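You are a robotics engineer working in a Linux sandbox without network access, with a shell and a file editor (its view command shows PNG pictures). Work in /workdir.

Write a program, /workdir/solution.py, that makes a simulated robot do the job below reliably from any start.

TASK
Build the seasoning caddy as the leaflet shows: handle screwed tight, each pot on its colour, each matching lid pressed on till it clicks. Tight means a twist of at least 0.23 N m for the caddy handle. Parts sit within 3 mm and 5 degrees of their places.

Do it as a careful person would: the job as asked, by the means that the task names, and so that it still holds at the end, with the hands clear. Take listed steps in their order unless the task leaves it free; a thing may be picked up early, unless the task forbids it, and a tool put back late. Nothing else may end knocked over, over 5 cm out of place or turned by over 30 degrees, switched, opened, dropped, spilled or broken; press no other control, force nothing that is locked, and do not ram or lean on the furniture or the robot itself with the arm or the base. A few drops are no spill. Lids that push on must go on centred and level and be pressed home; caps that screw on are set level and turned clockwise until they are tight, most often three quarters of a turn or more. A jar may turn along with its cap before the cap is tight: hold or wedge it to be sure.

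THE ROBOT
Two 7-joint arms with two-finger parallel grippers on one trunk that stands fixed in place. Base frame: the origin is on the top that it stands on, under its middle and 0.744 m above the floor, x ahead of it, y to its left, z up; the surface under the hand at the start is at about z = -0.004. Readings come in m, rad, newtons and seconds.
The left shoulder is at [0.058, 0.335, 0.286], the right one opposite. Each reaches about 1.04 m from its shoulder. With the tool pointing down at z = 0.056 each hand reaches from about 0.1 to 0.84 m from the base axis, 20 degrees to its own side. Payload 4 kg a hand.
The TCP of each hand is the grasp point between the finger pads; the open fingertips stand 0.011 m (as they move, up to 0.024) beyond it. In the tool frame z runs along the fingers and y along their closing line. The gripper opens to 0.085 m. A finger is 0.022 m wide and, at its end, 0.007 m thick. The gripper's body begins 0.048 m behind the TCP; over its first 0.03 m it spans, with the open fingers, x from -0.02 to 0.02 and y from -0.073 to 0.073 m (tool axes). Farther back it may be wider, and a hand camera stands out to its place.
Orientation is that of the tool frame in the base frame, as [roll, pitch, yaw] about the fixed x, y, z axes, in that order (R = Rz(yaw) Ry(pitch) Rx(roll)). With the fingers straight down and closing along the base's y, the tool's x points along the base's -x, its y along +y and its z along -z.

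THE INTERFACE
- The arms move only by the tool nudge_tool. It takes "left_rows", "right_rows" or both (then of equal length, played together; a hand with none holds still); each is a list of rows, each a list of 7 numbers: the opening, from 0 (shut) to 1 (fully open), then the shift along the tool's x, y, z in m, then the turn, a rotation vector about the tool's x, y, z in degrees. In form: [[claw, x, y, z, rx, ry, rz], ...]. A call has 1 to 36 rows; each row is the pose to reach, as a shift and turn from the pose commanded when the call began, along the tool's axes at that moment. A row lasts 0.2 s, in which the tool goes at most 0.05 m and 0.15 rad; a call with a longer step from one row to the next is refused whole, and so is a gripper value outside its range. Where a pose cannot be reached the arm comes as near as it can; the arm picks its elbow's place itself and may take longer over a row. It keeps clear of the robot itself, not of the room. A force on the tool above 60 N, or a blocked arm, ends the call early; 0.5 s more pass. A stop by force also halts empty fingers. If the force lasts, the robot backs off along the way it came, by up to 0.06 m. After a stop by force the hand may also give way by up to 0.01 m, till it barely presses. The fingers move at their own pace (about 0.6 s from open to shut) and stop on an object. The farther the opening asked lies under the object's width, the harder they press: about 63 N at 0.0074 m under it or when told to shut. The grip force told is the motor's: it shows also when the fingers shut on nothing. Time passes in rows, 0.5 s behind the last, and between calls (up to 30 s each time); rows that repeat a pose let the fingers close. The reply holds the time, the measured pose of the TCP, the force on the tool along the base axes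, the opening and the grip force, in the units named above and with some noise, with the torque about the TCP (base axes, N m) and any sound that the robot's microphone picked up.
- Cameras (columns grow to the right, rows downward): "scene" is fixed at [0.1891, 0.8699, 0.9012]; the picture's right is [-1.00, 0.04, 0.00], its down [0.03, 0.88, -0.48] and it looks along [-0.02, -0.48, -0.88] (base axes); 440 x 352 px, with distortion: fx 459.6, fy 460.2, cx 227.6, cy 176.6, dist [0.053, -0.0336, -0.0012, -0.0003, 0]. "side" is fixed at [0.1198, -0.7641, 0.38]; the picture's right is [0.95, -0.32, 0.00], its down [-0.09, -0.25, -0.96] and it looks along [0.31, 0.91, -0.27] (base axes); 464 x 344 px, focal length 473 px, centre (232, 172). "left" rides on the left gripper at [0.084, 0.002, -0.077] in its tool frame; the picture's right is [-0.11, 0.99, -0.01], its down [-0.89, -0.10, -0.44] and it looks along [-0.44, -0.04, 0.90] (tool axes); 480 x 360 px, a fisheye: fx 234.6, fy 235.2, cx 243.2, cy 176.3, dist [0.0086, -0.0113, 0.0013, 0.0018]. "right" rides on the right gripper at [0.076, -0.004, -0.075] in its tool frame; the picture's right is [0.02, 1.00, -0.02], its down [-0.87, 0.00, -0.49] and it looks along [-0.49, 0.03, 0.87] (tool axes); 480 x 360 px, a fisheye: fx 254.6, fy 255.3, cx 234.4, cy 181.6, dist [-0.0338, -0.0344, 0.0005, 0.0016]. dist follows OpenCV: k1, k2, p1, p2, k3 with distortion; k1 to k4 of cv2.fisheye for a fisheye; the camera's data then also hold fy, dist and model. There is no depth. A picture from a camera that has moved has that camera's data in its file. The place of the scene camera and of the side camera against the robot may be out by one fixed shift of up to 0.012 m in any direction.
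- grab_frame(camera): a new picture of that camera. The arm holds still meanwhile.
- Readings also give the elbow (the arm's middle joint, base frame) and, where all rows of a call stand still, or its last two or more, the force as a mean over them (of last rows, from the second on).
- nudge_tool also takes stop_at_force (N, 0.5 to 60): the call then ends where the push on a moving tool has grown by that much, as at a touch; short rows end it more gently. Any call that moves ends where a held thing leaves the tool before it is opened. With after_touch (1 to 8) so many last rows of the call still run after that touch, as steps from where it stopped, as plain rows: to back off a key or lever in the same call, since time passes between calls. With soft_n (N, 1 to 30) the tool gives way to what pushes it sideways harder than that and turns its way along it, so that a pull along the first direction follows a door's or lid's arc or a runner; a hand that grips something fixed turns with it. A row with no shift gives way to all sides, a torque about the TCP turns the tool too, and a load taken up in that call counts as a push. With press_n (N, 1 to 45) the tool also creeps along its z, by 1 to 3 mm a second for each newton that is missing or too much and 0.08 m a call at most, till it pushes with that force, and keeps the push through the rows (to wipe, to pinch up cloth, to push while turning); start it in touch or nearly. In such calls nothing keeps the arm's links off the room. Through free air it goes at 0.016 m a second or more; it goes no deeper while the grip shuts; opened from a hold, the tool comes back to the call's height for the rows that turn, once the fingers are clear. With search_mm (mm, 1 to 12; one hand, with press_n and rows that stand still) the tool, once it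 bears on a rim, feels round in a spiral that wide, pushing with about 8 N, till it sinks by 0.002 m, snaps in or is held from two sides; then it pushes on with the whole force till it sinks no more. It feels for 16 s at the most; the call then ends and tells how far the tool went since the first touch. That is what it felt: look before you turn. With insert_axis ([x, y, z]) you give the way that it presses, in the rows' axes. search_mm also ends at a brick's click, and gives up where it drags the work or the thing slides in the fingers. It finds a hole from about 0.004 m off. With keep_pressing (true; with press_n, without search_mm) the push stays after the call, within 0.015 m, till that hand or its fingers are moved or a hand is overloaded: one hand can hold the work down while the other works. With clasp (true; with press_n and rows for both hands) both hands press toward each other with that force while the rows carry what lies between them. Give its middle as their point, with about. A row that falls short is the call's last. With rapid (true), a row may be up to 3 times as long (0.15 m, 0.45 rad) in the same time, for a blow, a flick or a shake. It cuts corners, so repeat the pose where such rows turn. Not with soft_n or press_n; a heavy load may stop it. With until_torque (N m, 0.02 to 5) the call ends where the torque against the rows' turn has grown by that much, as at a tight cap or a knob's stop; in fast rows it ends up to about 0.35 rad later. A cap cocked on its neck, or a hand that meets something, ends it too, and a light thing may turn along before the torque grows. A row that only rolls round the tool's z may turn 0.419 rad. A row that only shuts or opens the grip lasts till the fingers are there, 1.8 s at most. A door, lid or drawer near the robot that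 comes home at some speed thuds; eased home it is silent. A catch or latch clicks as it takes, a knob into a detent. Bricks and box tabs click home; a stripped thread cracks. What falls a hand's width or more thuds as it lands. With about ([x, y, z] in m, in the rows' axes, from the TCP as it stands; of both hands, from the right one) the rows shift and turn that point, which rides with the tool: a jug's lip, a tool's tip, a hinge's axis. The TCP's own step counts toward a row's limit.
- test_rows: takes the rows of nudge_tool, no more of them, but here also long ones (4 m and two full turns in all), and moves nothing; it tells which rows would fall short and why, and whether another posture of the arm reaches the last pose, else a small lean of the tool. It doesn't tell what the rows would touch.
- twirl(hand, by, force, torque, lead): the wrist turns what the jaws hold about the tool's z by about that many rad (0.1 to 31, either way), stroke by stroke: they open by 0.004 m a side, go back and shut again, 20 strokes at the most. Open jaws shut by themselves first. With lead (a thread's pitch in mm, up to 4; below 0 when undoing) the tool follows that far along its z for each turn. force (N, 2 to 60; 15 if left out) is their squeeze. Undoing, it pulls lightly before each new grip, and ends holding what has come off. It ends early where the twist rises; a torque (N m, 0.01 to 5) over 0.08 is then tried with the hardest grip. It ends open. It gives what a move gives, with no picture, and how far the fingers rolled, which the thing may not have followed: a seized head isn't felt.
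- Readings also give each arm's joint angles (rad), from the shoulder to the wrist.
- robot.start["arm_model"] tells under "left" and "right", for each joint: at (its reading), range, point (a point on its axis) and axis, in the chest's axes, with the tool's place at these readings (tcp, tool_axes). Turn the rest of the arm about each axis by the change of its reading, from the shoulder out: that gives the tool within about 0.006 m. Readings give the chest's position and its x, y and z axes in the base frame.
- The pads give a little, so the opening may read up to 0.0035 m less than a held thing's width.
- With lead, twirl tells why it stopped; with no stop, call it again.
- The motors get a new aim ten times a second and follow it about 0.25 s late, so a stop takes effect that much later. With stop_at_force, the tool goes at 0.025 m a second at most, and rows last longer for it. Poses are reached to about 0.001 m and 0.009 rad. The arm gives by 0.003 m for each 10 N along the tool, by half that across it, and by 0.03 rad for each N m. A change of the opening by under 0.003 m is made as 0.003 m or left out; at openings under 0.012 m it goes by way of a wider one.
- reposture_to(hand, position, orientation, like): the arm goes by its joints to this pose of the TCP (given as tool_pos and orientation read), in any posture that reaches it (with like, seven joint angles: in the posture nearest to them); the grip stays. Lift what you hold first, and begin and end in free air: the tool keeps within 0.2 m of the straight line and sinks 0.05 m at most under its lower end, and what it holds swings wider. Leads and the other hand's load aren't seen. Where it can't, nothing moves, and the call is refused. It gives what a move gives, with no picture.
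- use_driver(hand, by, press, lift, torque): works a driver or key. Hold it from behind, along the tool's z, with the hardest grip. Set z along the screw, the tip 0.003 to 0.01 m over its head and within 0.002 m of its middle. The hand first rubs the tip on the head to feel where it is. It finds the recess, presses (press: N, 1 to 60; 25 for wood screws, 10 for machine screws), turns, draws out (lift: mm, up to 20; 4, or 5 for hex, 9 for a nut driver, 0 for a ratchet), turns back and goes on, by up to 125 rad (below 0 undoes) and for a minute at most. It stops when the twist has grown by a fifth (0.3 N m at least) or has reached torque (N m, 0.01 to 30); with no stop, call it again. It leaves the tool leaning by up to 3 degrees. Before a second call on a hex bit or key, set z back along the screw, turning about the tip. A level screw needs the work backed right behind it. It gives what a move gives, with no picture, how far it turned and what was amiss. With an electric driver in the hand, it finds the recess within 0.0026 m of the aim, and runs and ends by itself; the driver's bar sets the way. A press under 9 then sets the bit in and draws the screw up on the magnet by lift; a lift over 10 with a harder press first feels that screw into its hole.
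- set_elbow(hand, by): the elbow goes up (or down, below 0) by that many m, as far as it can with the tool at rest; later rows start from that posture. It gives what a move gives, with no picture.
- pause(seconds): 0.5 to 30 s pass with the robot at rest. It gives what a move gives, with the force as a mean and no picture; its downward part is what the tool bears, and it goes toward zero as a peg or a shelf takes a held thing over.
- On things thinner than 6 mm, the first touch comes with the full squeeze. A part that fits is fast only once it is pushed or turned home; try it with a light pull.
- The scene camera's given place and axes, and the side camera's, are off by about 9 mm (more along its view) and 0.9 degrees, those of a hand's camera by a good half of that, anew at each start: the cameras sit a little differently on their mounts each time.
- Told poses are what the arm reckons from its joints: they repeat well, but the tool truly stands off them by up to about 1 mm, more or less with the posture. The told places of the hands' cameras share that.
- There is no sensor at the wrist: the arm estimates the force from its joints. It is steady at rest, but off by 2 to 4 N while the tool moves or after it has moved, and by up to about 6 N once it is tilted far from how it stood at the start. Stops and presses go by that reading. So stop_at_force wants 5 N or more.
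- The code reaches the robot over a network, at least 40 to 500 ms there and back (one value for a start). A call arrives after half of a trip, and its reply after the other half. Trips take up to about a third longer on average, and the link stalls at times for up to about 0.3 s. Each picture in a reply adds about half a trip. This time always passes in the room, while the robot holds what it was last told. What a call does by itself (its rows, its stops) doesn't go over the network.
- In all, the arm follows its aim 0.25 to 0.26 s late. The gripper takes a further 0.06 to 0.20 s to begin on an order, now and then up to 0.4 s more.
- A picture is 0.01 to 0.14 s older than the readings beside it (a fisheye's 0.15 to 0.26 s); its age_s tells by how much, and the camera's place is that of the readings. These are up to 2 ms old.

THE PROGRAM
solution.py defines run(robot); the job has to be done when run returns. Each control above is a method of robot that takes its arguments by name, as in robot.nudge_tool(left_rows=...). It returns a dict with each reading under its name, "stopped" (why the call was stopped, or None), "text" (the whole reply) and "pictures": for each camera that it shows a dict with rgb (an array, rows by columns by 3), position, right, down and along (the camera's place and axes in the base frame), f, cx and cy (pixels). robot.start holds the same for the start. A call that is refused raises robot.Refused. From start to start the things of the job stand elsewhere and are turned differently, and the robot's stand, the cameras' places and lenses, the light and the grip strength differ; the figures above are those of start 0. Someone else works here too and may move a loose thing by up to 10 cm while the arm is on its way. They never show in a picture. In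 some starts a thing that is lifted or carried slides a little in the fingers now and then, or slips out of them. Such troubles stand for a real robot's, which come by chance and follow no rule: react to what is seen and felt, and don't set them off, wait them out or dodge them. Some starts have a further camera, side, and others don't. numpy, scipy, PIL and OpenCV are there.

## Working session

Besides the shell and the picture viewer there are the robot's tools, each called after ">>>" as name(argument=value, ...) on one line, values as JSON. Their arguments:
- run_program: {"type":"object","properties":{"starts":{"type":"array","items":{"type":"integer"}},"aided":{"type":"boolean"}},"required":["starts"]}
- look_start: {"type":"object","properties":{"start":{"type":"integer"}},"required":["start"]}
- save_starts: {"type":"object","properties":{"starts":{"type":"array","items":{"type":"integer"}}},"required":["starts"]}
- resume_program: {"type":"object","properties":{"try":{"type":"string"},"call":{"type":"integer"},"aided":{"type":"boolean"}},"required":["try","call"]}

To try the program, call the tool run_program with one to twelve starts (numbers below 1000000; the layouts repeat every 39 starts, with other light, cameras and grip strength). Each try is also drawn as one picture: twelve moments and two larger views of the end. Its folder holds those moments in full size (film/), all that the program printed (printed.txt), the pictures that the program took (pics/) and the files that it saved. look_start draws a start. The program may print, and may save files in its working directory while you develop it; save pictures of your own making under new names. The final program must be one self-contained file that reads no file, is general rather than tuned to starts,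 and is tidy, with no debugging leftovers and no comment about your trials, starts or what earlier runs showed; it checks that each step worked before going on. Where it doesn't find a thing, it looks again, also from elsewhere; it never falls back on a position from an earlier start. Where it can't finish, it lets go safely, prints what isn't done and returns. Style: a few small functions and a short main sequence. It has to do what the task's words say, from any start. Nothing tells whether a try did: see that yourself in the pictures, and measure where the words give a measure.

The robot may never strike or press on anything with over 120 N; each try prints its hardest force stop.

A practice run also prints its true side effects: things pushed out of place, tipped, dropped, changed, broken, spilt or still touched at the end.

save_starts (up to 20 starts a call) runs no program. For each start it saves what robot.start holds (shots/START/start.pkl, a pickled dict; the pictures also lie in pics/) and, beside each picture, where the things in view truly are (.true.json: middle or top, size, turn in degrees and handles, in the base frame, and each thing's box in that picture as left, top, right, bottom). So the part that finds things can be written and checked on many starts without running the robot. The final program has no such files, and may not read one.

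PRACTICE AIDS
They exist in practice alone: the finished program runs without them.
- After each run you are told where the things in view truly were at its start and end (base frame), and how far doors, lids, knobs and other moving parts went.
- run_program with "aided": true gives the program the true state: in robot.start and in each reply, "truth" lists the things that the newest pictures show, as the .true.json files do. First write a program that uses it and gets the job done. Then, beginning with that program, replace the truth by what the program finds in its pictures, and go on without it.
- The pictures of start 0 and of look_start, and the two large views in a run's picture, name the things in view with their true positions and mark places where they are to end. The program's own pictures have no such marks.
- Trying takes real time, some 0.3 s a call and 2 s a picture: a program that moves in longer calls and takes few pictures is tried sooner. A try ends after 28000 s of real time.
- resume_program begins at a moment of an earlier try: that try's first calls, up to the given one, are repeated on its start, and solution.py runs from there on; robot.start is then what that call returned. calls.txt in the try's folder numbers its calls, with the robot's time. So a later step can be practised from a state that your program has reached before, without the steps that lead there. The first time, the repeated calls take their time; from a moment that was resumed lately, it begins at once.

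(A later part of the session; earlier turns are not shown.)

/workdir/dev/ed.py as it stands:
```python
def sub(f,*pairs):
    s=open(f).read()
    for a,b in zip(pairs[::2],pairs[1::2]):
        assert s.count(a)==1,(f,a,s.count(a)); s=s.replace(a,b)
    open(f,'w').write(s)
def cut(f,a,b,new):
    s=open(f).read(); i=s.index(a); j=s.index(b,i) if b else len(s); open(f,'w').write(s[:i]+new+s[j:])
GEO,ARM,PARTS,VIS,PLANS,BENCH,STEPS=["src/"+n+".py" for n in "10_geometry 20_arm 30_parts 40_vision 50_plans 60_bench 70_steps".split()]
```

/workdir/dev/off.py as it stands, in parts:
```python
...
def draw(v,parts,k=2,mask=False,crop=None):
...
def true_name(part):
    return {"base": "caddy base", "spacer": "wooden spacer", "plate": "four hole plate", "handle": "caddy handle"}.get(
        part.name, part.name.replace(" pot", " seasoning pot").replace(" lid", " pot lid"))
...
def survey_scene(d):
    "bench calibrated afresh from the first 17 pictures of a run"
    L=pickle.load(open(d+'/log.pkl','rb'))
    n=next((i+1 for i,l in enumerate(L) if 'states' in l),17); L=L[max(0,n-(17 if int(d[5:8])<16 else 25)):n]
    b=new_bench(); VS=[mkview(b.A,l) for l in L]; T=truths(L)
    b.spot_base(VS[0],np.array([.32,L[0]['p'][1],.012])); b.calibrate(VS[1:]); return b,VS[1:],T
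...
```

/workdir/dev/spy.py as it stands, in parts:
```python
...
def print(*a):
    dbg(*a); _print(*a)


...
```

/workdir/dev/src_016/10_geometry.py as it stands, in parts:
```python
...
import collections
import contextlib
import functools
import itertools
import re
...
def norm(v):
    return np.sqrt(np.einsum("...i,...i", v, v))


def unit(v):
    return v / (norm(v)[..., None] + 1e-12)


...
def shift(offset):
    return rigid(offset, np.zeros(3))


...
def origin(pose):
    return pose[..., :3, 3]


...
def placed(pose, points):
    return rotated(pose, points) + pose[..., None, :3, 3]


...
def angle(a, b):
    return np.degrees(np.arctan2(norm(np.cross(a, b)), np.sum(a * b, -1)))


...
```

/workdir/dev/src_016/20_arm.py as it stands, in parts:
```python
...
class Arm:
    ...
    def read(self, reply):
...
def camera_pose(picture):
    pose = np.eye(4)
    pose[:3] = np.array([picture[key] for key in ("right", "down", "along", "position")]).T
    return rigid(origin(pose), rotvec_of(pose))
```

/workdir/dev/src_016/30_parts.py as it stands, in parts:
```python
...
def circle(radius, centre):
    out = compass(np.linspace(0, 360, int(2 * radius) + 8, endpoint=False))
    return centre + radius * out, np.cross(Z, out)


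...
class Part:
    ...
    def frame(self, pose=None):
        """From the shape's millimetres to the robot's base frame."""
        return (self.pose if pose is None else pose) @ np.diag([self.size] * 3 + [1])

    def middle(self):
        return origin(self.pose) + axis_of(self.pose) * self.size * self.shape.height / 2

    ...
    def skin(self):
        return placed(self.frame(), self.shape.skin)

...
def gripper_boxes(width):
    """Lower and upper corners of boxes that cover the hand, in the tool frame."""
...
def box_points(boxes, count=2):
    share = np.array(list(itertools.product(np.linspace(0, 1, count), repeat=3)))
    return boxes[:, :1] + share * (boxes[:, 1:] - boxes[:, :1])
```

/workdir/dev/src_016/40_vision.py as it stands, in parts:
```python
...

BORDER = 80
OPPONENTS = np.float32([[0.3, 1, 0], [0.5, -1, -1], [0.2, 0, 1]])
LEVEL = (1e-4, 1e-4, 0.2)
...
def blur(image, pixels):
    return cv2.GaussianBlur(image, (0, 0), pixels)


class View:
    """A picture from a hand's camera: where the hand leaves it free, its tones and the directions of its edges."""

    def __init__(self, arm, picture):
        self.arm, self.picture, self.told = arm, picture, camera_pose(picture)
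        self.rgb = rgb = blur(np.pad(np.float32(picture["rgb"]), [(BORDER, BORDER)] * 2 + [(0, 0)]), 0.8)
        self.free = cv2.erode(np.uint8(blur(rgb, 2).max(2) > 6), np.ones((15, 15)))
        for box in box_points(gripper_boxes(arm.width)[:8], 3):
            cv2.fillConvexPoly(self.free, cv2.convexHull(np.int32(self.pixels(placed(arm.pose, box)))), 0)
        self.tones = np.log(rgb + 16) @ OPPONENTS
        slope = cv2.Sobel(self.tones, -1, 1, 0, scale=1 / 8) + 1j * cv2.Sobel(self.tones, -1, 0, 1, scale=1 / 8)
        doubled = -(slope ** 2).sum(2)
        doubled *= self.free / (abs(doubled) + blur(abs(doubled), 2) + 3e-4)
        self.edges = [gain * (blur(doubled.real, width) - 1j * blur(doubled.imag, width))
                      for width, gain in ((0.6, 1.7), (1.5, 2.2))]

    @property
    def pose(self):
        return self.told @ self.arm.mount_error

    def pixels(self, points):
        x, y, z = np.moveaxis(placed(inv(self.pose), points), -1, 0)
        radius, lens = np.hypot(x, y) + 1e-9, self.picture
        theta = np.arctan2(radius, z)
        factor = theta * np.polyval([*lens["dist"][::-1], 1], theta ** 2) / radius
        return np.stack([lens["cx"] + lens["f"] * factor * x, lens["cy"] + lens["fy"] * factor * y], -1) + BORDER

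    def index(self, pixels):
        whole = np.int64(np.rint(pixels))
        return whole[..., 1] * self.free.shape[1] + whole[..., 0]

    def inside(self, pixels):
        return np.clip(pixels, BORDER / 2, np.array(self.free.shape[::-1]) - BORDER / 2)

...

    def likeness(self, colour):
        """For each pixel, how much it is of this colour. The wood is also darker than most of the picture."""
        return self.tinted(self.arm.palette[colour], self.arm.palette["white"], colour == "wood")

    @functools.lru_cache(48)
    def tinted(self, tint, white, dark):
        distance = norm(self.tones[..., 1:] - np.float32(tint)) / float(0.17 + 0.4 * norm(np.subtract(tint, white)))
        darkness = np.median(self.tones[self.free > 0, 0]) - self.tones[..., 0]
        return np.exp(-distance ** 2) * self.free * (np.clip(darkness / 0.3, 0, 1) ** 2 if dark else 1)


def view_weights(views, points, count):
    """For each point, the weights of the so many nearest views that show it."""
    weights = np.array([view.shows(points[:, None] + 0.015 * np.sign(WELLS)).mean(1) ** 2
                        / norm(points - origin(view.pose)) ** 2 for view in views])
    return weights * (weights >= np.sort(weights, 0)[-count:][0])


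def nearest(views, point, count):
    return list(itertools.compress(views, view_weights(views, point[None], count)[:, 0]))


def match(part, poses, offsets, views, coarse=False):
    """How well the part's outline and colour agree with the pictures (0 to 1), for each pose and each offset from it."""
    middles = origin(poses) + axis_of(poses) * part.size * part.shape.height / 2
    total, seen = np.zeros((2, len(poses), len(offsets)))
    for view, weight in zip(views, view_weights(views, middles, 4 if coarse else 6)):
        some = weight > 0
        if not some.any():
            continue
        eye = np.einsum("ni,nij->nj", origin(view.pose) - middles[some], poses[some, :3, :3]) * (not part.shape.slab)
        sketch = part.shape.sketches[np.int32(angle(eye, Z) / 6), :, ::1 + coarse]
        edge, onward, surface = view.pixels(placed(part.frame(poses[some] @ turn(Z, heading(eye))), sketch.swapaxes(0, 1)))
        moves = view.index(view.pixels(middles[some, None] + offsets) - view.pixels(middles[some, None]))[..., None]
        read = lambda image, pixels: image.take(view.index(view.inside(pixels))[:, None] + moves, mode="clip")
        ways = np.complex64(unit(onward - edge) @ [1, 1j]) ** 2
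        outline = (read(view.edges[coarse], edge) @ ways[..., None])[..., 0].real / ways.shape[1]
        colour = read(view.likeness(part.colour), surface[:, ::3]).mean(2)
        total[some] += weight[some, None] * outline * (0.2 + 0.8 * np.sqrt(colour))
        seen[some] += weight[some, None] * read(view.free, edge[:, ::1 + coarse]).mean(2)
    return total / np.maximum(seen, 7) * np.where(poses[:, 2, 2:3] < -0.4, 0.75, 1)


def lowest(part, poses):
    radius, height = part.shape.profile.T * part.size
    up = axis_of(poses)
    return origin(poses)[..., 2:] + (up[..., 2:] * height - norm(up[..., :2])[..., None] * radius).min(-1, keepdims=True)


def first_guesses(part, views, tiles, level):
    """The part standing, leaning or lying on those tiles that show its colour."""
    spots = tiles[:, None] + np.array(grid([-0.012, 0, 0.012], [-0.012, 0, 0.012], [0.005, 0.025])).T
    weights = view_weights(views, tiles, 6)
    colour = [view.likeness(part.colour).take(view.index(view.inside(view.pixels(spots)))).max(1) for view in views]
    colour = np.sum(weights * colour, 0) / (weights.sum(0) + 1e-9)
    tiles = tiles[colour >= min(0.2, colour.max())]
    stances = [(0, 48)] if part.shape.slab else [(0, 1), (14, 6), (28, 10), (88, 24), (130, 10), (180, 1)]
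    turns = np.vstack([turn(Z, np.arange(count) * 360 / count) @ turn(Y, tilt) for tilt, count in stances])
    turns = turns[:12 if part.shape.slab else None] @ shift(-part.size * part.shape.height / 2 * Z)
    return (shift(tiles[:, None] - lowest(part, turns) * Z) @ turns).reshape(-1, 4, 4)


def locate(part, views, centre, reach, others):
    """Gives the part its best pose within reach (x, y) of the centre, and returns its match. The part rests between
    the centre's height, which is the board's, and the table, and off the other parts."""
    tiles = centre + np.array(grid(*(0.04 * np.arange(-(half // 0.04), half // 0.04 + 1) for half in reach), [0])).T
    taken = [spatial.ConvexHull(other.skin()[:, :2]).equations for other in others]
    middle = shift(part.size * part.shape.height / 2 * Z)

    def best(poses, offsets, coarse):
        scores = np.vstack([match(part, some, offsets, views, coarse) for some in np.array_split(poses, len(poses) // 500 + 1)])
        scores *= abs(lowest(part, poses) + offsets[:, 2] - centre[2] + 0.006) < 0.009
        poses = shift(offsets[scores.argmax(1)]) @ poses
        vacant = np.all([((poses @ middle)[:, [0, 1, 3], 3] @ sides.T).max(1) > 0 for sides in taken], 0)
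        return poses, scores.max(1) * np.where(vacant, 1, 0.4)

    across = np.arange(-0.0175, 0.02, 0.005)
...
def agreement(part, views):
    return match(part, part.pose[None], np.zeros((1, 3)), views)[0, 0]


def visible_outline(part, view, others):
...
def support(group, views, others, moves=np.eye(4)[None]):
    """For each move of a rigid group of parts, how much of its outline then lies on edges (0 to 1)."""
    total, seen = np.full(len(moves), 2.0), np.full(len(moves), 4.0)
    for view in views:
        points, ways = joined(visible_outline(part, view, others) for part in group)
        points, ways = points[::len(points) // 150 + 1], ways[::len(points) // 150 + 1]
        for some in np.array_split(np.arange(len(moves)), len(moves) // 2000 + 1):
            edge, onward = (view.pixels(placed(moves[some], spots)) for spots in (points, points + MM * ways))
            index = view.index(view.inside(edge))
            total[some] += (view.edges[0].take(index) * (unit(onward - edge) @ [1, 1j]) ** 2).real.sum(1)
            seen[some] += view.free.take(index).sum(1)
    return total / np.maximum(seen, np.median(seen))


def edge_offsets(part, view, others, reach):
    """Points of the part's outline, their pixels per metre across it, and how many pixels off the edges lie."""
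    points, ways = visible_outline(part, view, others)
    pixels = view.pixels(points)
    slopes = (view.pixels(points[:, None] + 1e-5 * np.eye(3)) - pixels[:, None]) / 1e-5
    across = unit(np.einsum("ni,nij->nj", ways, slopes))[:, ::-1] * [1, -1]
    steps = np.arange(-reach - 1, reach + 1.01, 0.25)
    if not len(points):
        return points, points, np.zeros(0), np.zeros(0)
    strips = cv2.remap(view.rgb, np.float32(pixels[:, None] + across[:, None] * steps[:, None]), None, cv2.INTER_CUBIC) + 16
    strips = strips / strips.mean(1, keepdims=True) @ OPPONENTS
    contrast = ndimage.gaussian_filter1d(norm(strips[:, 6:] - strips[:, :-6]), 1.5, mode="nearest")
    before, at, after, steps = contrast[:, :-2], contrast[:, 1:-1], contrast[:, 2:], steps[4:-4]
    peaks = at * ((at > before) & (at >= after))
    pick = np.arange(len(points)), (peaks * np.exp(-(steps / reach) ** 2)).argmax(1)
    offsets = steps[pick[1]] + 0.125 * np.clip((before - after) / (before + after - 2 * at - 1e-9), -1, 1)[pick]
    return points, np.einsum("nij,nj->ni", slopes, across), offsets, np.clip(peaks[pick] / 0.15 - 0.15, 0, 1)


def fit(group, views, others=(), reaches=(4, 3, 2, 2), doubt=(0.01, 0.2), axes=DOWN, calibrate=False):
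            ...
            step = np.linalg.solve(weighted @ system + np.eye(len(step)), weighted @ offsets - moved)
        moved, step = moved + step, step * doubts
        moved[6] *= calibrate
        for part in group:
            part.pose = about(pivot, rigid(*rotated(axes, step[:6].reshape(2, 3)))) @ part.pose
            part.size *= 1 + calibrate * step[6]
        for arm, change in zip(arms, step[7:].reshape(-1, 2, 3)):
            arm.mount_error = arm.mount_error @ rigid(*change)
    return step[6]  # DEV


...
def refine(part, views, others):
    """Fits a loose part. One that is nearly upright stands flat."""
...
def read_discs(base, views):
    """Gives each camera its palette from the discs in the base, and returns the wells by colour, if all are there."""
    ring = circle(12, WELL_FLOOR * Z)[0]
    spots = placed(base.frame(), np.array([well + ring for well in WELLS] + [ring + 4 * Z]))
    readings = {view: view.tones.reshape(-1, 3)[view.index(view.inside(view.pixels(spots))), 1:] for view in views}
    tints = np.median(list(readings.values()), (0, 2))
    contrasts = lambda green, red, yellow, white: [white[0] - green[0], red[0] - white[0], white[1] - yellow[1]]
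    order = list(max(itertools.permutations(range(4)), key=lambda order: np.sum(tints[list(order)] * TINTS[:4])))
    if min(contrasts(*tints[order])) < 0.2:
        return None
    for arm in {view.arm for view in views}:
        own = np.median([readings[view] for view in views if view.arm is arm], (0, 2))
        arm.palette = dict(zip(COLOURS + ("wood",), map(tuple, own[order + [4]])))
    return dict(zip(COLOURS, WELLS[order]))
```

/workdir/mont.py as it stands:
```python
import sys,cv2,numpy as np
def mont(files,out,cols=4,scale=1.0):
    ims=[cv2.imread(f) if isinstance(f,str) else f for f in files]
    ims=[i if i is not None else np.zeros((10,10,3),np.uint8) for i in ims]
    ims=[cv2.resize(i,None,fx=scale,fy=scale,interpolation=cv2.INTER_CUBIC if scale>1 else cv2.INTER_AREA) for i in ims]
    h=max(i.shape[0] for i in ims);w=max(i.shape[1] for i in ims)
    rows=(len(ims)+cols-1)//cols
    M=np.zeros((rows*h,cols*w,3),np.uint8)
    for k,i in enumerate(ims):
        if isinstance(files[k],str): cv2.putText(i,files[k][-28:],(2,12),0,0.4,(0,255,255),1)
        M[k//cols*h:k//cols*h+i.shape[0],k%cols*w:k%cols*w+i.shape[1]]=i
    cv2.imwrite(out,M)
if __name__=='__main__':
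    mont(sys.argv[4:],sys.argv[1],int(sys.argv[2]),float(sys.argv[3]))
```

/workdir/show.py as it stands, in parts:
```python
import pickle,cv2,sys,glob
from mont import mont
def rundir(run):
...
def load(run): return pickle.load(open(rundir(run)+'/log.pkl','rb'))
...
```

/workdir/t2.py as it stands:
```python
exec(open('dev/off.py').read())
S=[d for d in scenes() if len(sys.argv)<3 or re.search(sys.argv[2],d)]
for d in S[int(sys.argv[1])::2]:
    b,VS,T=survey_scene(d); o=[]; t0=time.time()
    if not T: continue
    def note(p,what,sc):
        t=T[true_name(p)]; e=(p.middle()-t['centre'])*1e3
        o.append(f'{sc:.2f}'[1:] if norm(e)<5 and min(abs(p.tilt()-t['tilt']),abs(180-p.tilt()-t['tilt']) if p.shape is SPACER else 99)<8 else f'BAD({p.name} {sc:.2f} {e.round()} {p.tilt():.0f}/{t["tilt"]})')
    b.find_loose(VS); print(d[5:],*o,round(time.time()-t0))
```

```bash
cd /workdir && python3 - <<'E'
exec(open('dev/ed.py').read())
cut(VIS,'class View:','    @property\n    def pose','''class View:
    """A picture from a hand's camera: where the hand leaves it free, and its edges as vectors of doubled angle."""

    def __init__(self, arm, picture):
        self.arm, self.picture, self.told, self.maps = arm, picture, camera_pose(picture), {}
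        self.free = cv2.erode(np.uint8(blur(self.rgb(), 2).max(2) > 6), np.ones((15, 15)))
        for box in box_points(gripper_boxes(arm.width)[:8], 3):
            cv2.fillConvexPoly(self.free, cv2.convexHull(np.int32(self.pixels(placed(arm.pose, box)))), 0)
        across, down = (cv2.Sobel(self.tones(), -1, *order, scale=1 / 8) for order in ((1, 0), (0, 1)))
        doubled = np.dstack([(down ** 2 - across ** 2).sum(2), -2 * (across * down).sum(2)])
        doubled *= (self.free / (norm(doubled) + blur(norm(doubled), 2) + 3e-4))[..., None]
        self.edges = [np.int8(np.rint(gain * FULL_EDGE * blur(doubled, width))) for width, gain in ((0.6, 1.7), (1.5, 2.2))]

    def rgb(self):
        return blur(np.float32(np.pad(self.picture["rgb"], [(BORDER, BORDER)] * 2 + [(0, 0)])), 0.8)

    def tones(self):
        return cv2.transform(cv2.log(self.rgb() + 16), OPPONENTS.T)

''')
cut(VIS,'    def likeness','def view_weights','''    def likeness(self, colour):
        """For each pixel, by how many percent it is of this colour. The wood is also darker than most of the picture."""
        tint = self.arm.palette[colour]
        if tint not in self.maps:
            tones, spread = self.tones(), 0.17 + 0.4 * float(norm(np.subtract(tint, self.arm.palette["white"])))
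            share = np.exp(-(norm(tones[..., 1:] - np.float32(tint)) / spread) ** 2) * self.free
            if colour == "wood":
                share *= np.clip((np.median(tones[self.free > 0, 0]) - tones[..., 0]) / 0.3, 0, 1) ** 2
            self.maps[tint] = np.uint8(np.rint(100 * share))
        return self.maps[tint]

    def along(self, index, ways, coarse=False):
        """How strongly edges run these ways at these pixels, summed over the last axis."""
        doubled = (np.complex64(unit(ways) @ [1, 1j]) ** 2).view(np.float32) / FULL_EDGE
        edges = self.edges[coarse].view(np.int16).take(index, mode="clip").view(np.int8)
        return np.einsum("...i,...i", np.float32(edges), doubled)

    def without(self, parts):
        """The view with the edges of these parts toned down."""
        view, taken = copy.copy(self), np.zeros_like(self.free)
        for part in parts:
            taken.flat[self.index(self.pixels(visible_outline(part, self, ())[0]))] = 1
        view.edges = [np.int8(edges * (1 - 0.75 * cv2.dilate(taken, np.ones((5, 5)))[..., None])) for edges in self.edges]
        return view


''')
sub(VIS,'BORDER = 80\n','BORDER, FULL_EDGE = 60, 64\n',
'''        ways = np.complex64(unit(onward - edge) @ [1, 1j]) ** 2
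        outline = (read(view.edges[coarse], edge) @ ways[..., None])[..., 0].real / ways.shape[1]
        colour = read(view.likeness(part.colour), surface[:, ::3]).mean(2)
        total[some] += weight[some, None] * outline * (0.2 + 0.8 * np.sqrt(colour))
        seen[some] += weight[some, None] * read(view.free, edge[:, ::1 + coarse]).mean(2)
''','''        outline = view.along(index(edge), (onward - edge)[:, None], coarse) / edge.shape[1]
        colour = view.likeness(part.colour).take(index(surface[:, ::3]), mode="clip").mean(2) / 100
        total[some] += weight[some, None] * outline * (0.2 + 0.8 * np.sqrt(colour))
        seen[some] += weight[some, None] * view.free.take(index(edge[:, ::1 + coarse]), mode="clip").mean(2)
''',
'read = lambda image, pixels: image.take(view.index(view.inside(pixels))[:, None] + moves, mode="clip")','index = lambda pixels: view.index(view.inside(pixels))[:, None] + moves',
'colour >= min(0.2, colour.max())','colour >= min(20, colour.max())',
'(view.edges[0].take(index) * (unit(onward - edge) @ [1, 1j]) ** 2).real.sum(1)','view.along(index, onward - edge)',
'len(moves) // 2000','len(moves) // 500','len(poses) // 500','len(poses) // 150',
'cv2.remap(view.rgb,','cv2.remap(view.rgb(),','view.tones.reshape','view.tones().reshape',
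'''    taken = [spatial.ConvexHull(other.skin()[:, :2]).equations for other in others]
''','''    views = [view.without(other for other in others if other.shape.slab or other.colour == part.colour) for view in views]
''',
'''        poses = shift(offsets[scores.argmax(1)]) @ poses
        vacant = np.all([((poses @ middle)[:, [0, 1, 3], 3] @ sides.T).max(1) > 0 for sides in taken], 0)
        return poses, scores.max(1) * np.where(vacant, 1, 0.4)
''','''        return shift(offsets[scores.argmax(1)]) @ poses, scores.max(1)
''',
'''The part rests between
    the centre's height, which is the board's, and the table, and off the other parts.''','''The part rests at the
    centre's height, or by up to a board's thickness under it.''',
'    return step[6]  # DEV\n','')
sub(GEO,'import contextlib\n','import contextlib\nimport copy\n')
E
(python3 t2.py 0 > o0.txt 2>&1 & python3 t2.py 1 > o1.txt 2>&1; wait); cat o0.txt o1.txt
```

```text
013_start0 .88 .62 .77 .72 .75 .93 .54 .62 .71 .69 .63 15
013_start16 .91 .60 .79 .70 .72 .86 .46 .43 .48 .45 .74 14
013_start21 .89 .68 .73 .78 .77 .94 .48 .64 .61 .52 .63 15
013_start26 .96 .64 .76 .67 .47 .49 .50 .42 .73 .64 .67 14
013_start31 .90 .66 .71 .77 .64 .81 .57 .51 .55 .67 .55 14
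013_start37 .88 .78 .85 .71 .68 .87 .51 .60 .77 .53 .64 16
015_start8 .88 .50 .79 .54 .67 .81 .50 BAD(red pot 0.47 [-3. -1.  5.] 9/0) .49 BAD(white pot 0.46 [-116.   10.   -0.] 0/0) .43 14
016_start25 .90 .59 .85 .77 .79 .77 .51 .56 .68 .63 .58 17
016_start31 .92 .65 .72 .78 .74 .83 .49 .52 .58 .65 .62 15
013_start14 .87 .55 .86 .72 .82 .89 .47 .60 .52 .67 .62 16
013_start2 .87 .54 .80 .79 .54 .81 .49 .53 .68 .52 .58 15
013_start24 .92 .68 .82 .75 .80 .77 .48 .55 .61 .68 .52 14
013_start29 .87 .64 .77 .60 .74 .95 .45 .63 .74 .66 .60 14
013_start33 .86 .49 .74 .86 .75 .61 .56 .55 .51 .62 .60 17
015_start17 .87 .58 .81 .68 BAD(yellow lid 0.36 [101. 143.   7.] 97/0) .83 .46 .52 .39 .65 .64 14
016_start21 .95 .64 .70 .78 .75 .90 .50 .65 .56 BAD(white pot 0.50 [-130.   36.   -9.] 0/0) .61 16
016_start26 .97 .72 .78 .71 .56 .61 .51 .51 .74 .60 .72 16
```

```bash
cd /workdir && python3 - <<'E'
exec(open('dev/ed.py').read())
sub(VIS,'''    views = [view.without(other for other in others if other.shape.slab or other.colour == part.colour) for view in views]
''','''    views = [view.without(others) for view in views]
    taken = [spatial.ConvexHull(other.skin()[:, :2]).equations for other in others if lowest(other, other.pose) > centre[2] - 0.015]
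''','''        return shift(offsets[scores.argmax(1)]) @ poses, scores.max(1)
''','''        poses = shift(offsets[scores.argmax(1)]) @ poses
        vacant = np.all([((poses @ middle)[:, [0, 1, 3], 3] @ sides.T).max(1) > 0 for sides in taken], 0)
        return poses, scores.max(1) * np.where(vacant, 1, 0.6)
''')
E
(python3 t2.py 0 '015|016_start2[16]' > o0.txt 2>&1 & python3 t2.py 1 '015|016_start2[16]'  > o1.txt 2>&1; wait); cat o0.txt o1.txt
cat > t7.py <<'E'
exec(open('dev/off.py').read())
ims=[]
for d,n in (('015_start17','yellow lid'),('015_start8','red pot'),('015_start8','white pot'),('016_start21','white pot')):
    b,VS,T=survey_scene('runs/'+d); p=b.P[n]; c=np.array(T[true_name(p)]['centre'])
    p.pose=shift(c-p.size*p.shape.height/2*Z); refine(p,nearest(VS,c,6),[]); print(d,n,agreement(p,VS),support([p],nearest(VS,c,6),[]))
    ims+=[draw(v,[],2,crop=(c,130)) for v in nearest(VS,c,6)]
mont(ims,'v/a.png',6)
E
python3 t7.py
```

```text
015_start17 .87 .58 .81 .68 BAD(yellow lid 0.43 [100. 146.   4.] 108/0) .83 .45 .52 .39 .62 .63 14
016_start21 .95 .63 .70 .78 .75 .90 .51 .64 .56 .47 .61 18
015_start8 .88 .50 .79 .54 .67 .81 .50 BAD(red pot 0.49 [-3. -1.  5.] 9/0) .49 .43 .43 14
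016_start26 .97 .72 .78 .71 .56 .61 .51 .51 .74 .61 .72 17
015_start17 yellow lid 0.3414941222299443 [0.36]
015_start8 red pot 0.47762353227783777 [0.72]
015_start8 white pot 0.4349276032135983 [0.51]
016_start21 white pot 0.4803395207337541 [0.62]
```

View /workdir/v/a.png

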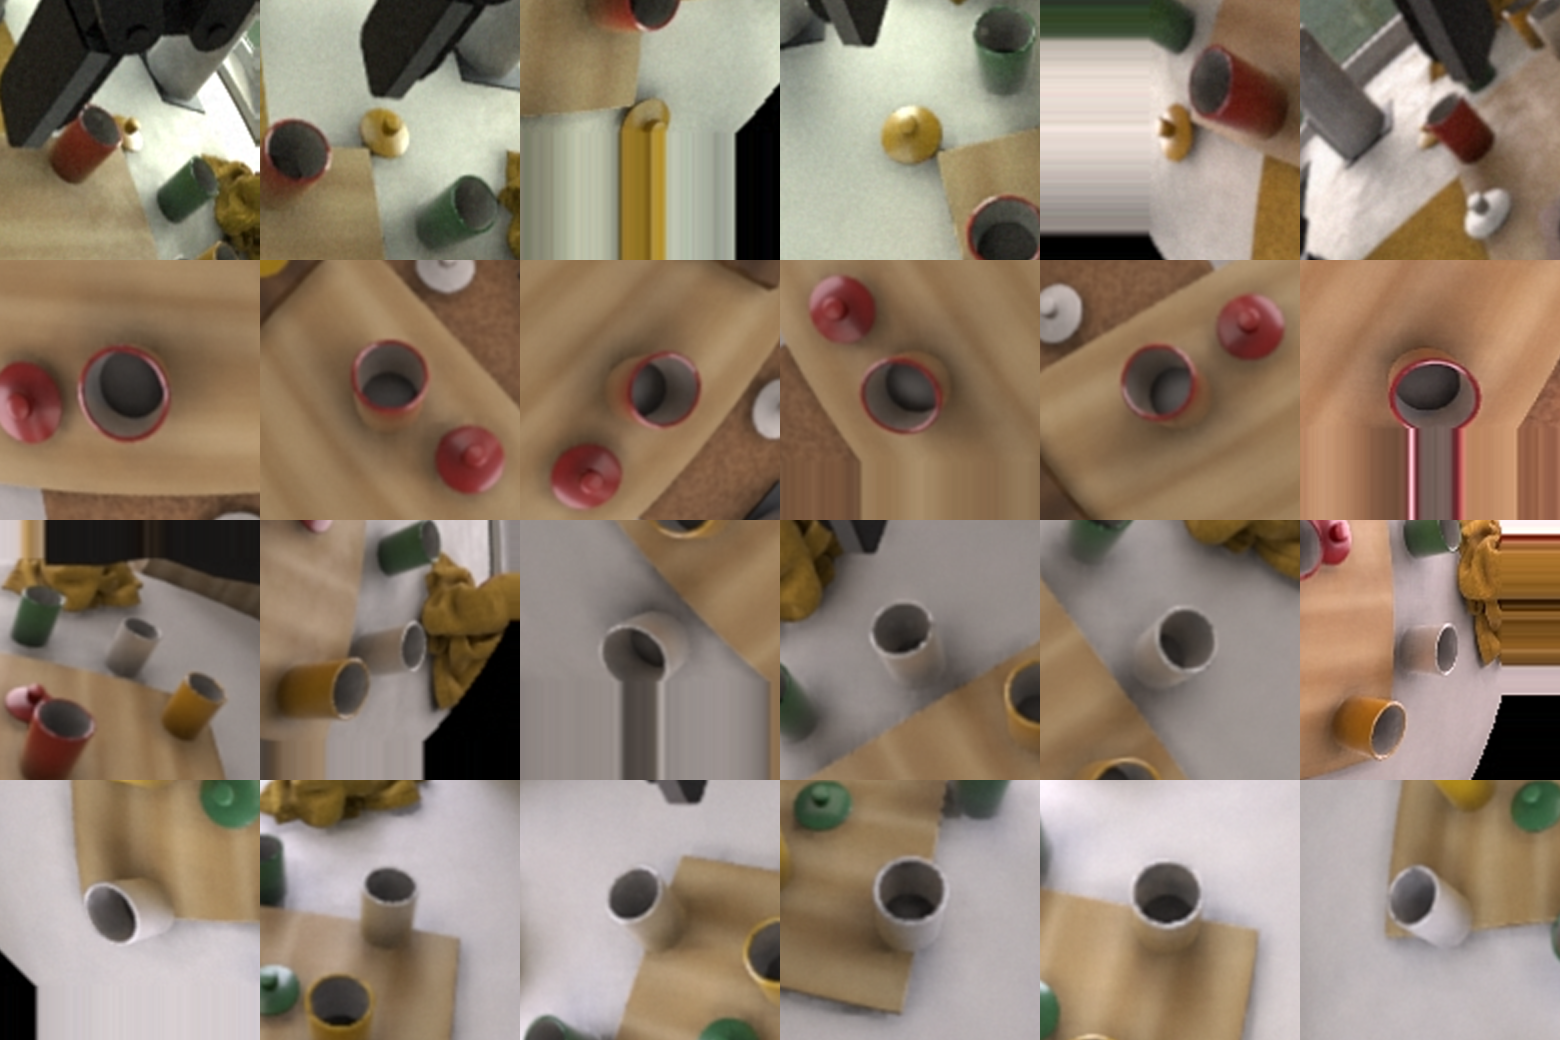

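```bash
cd /workdir && cat > t7.py <<'E'
exec(open('dev/off.py').read())
R,H=np.arange(19.5,23.6,.5),np.arange(0,11.)
tot=np.zeros((len(R),len(H)));cnt=tot.copy()
for d in ('016_start21','016_start25','016_start26','016_start31','013_start24'):
    b,VS,T=survey_scene('runs/'+d)
    for c in COLOURS:
        p=b.P[c+' pot']; t=T[true_name(p)]
        if t['tilt']: continue
        p.pose=shift(np.array(t['centre'])-p.size*p.shape.height/2*Z); vs=nearest(VS,p.middle(),6); fit([p],vs,(),(2,2),(.001,LEVEL))
        for v in vs:
            eye=placed(inv(p.frame()),origin(v.pose))[0]
            for i,r in enumerate(R):
                for j,h in enumerate(H):
                    P,W=circle(r,h*Z); top=P+(eye-P)*((62-h)/(eye[2]-h)); ok=norm(top[:,:2])<18
                    if ok.sum()<5: continue
                    e,o=v.pixels(placed(p.frame(),np.array([P[ok],P[ok]+W[ok]])))
                    tot[i,j]+=v.along(v.index(v.inside(e)),o-e); cnt[i,j]+=ok.sum()
print(H); 
for r,x in zip(R,tot/cnt): print(r,x)
E
python3 t7.py
```

```text
[ 0.  1.  2.  3.  4.  5.  6.  7.  8.  9. 10.]
19.5 [0.24 0.26 0.31 0.36 0.44 0.52 0.59 0.66 0.72 0.77 0.8 ]
20.0 [0.32 0.36 0.43 0.5  0.57 0.65 0.71 0.77 0.82 0.84 0.84]
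20.5 [0.42 0.48 0.56 0.63 0.71 0.77 0.82 0.85 0.87 0.87 0.85]
21.0 [0.54 0.61 0.69 0.76 0.82 0.86 0.89 0.89 0.88 0.85 0.8 ]
21.5 [0.67 0.74 0.8  0.85 0.88 0.9  0.9  0.88 0.84 0.79 0.72]
22.0 [0.77 0.82 0.86 0.89 0.9  0.89 0.86 0.82 0.75 0.69 0.61]
22.5 [0.83 0.87 0.89 0.89 0.87 0.84 0.79 0.72 0.65 0.57 0.48]
23.0 [0.86 0.87 0.87 0.84 0.81 0.75 0.68 0.6  0.53 0.44 0.38]
23.5 [0.85 0.84 0.82 0.77 0.71 0.64 0.56 0.48 0.41 0.34 0.28]
```

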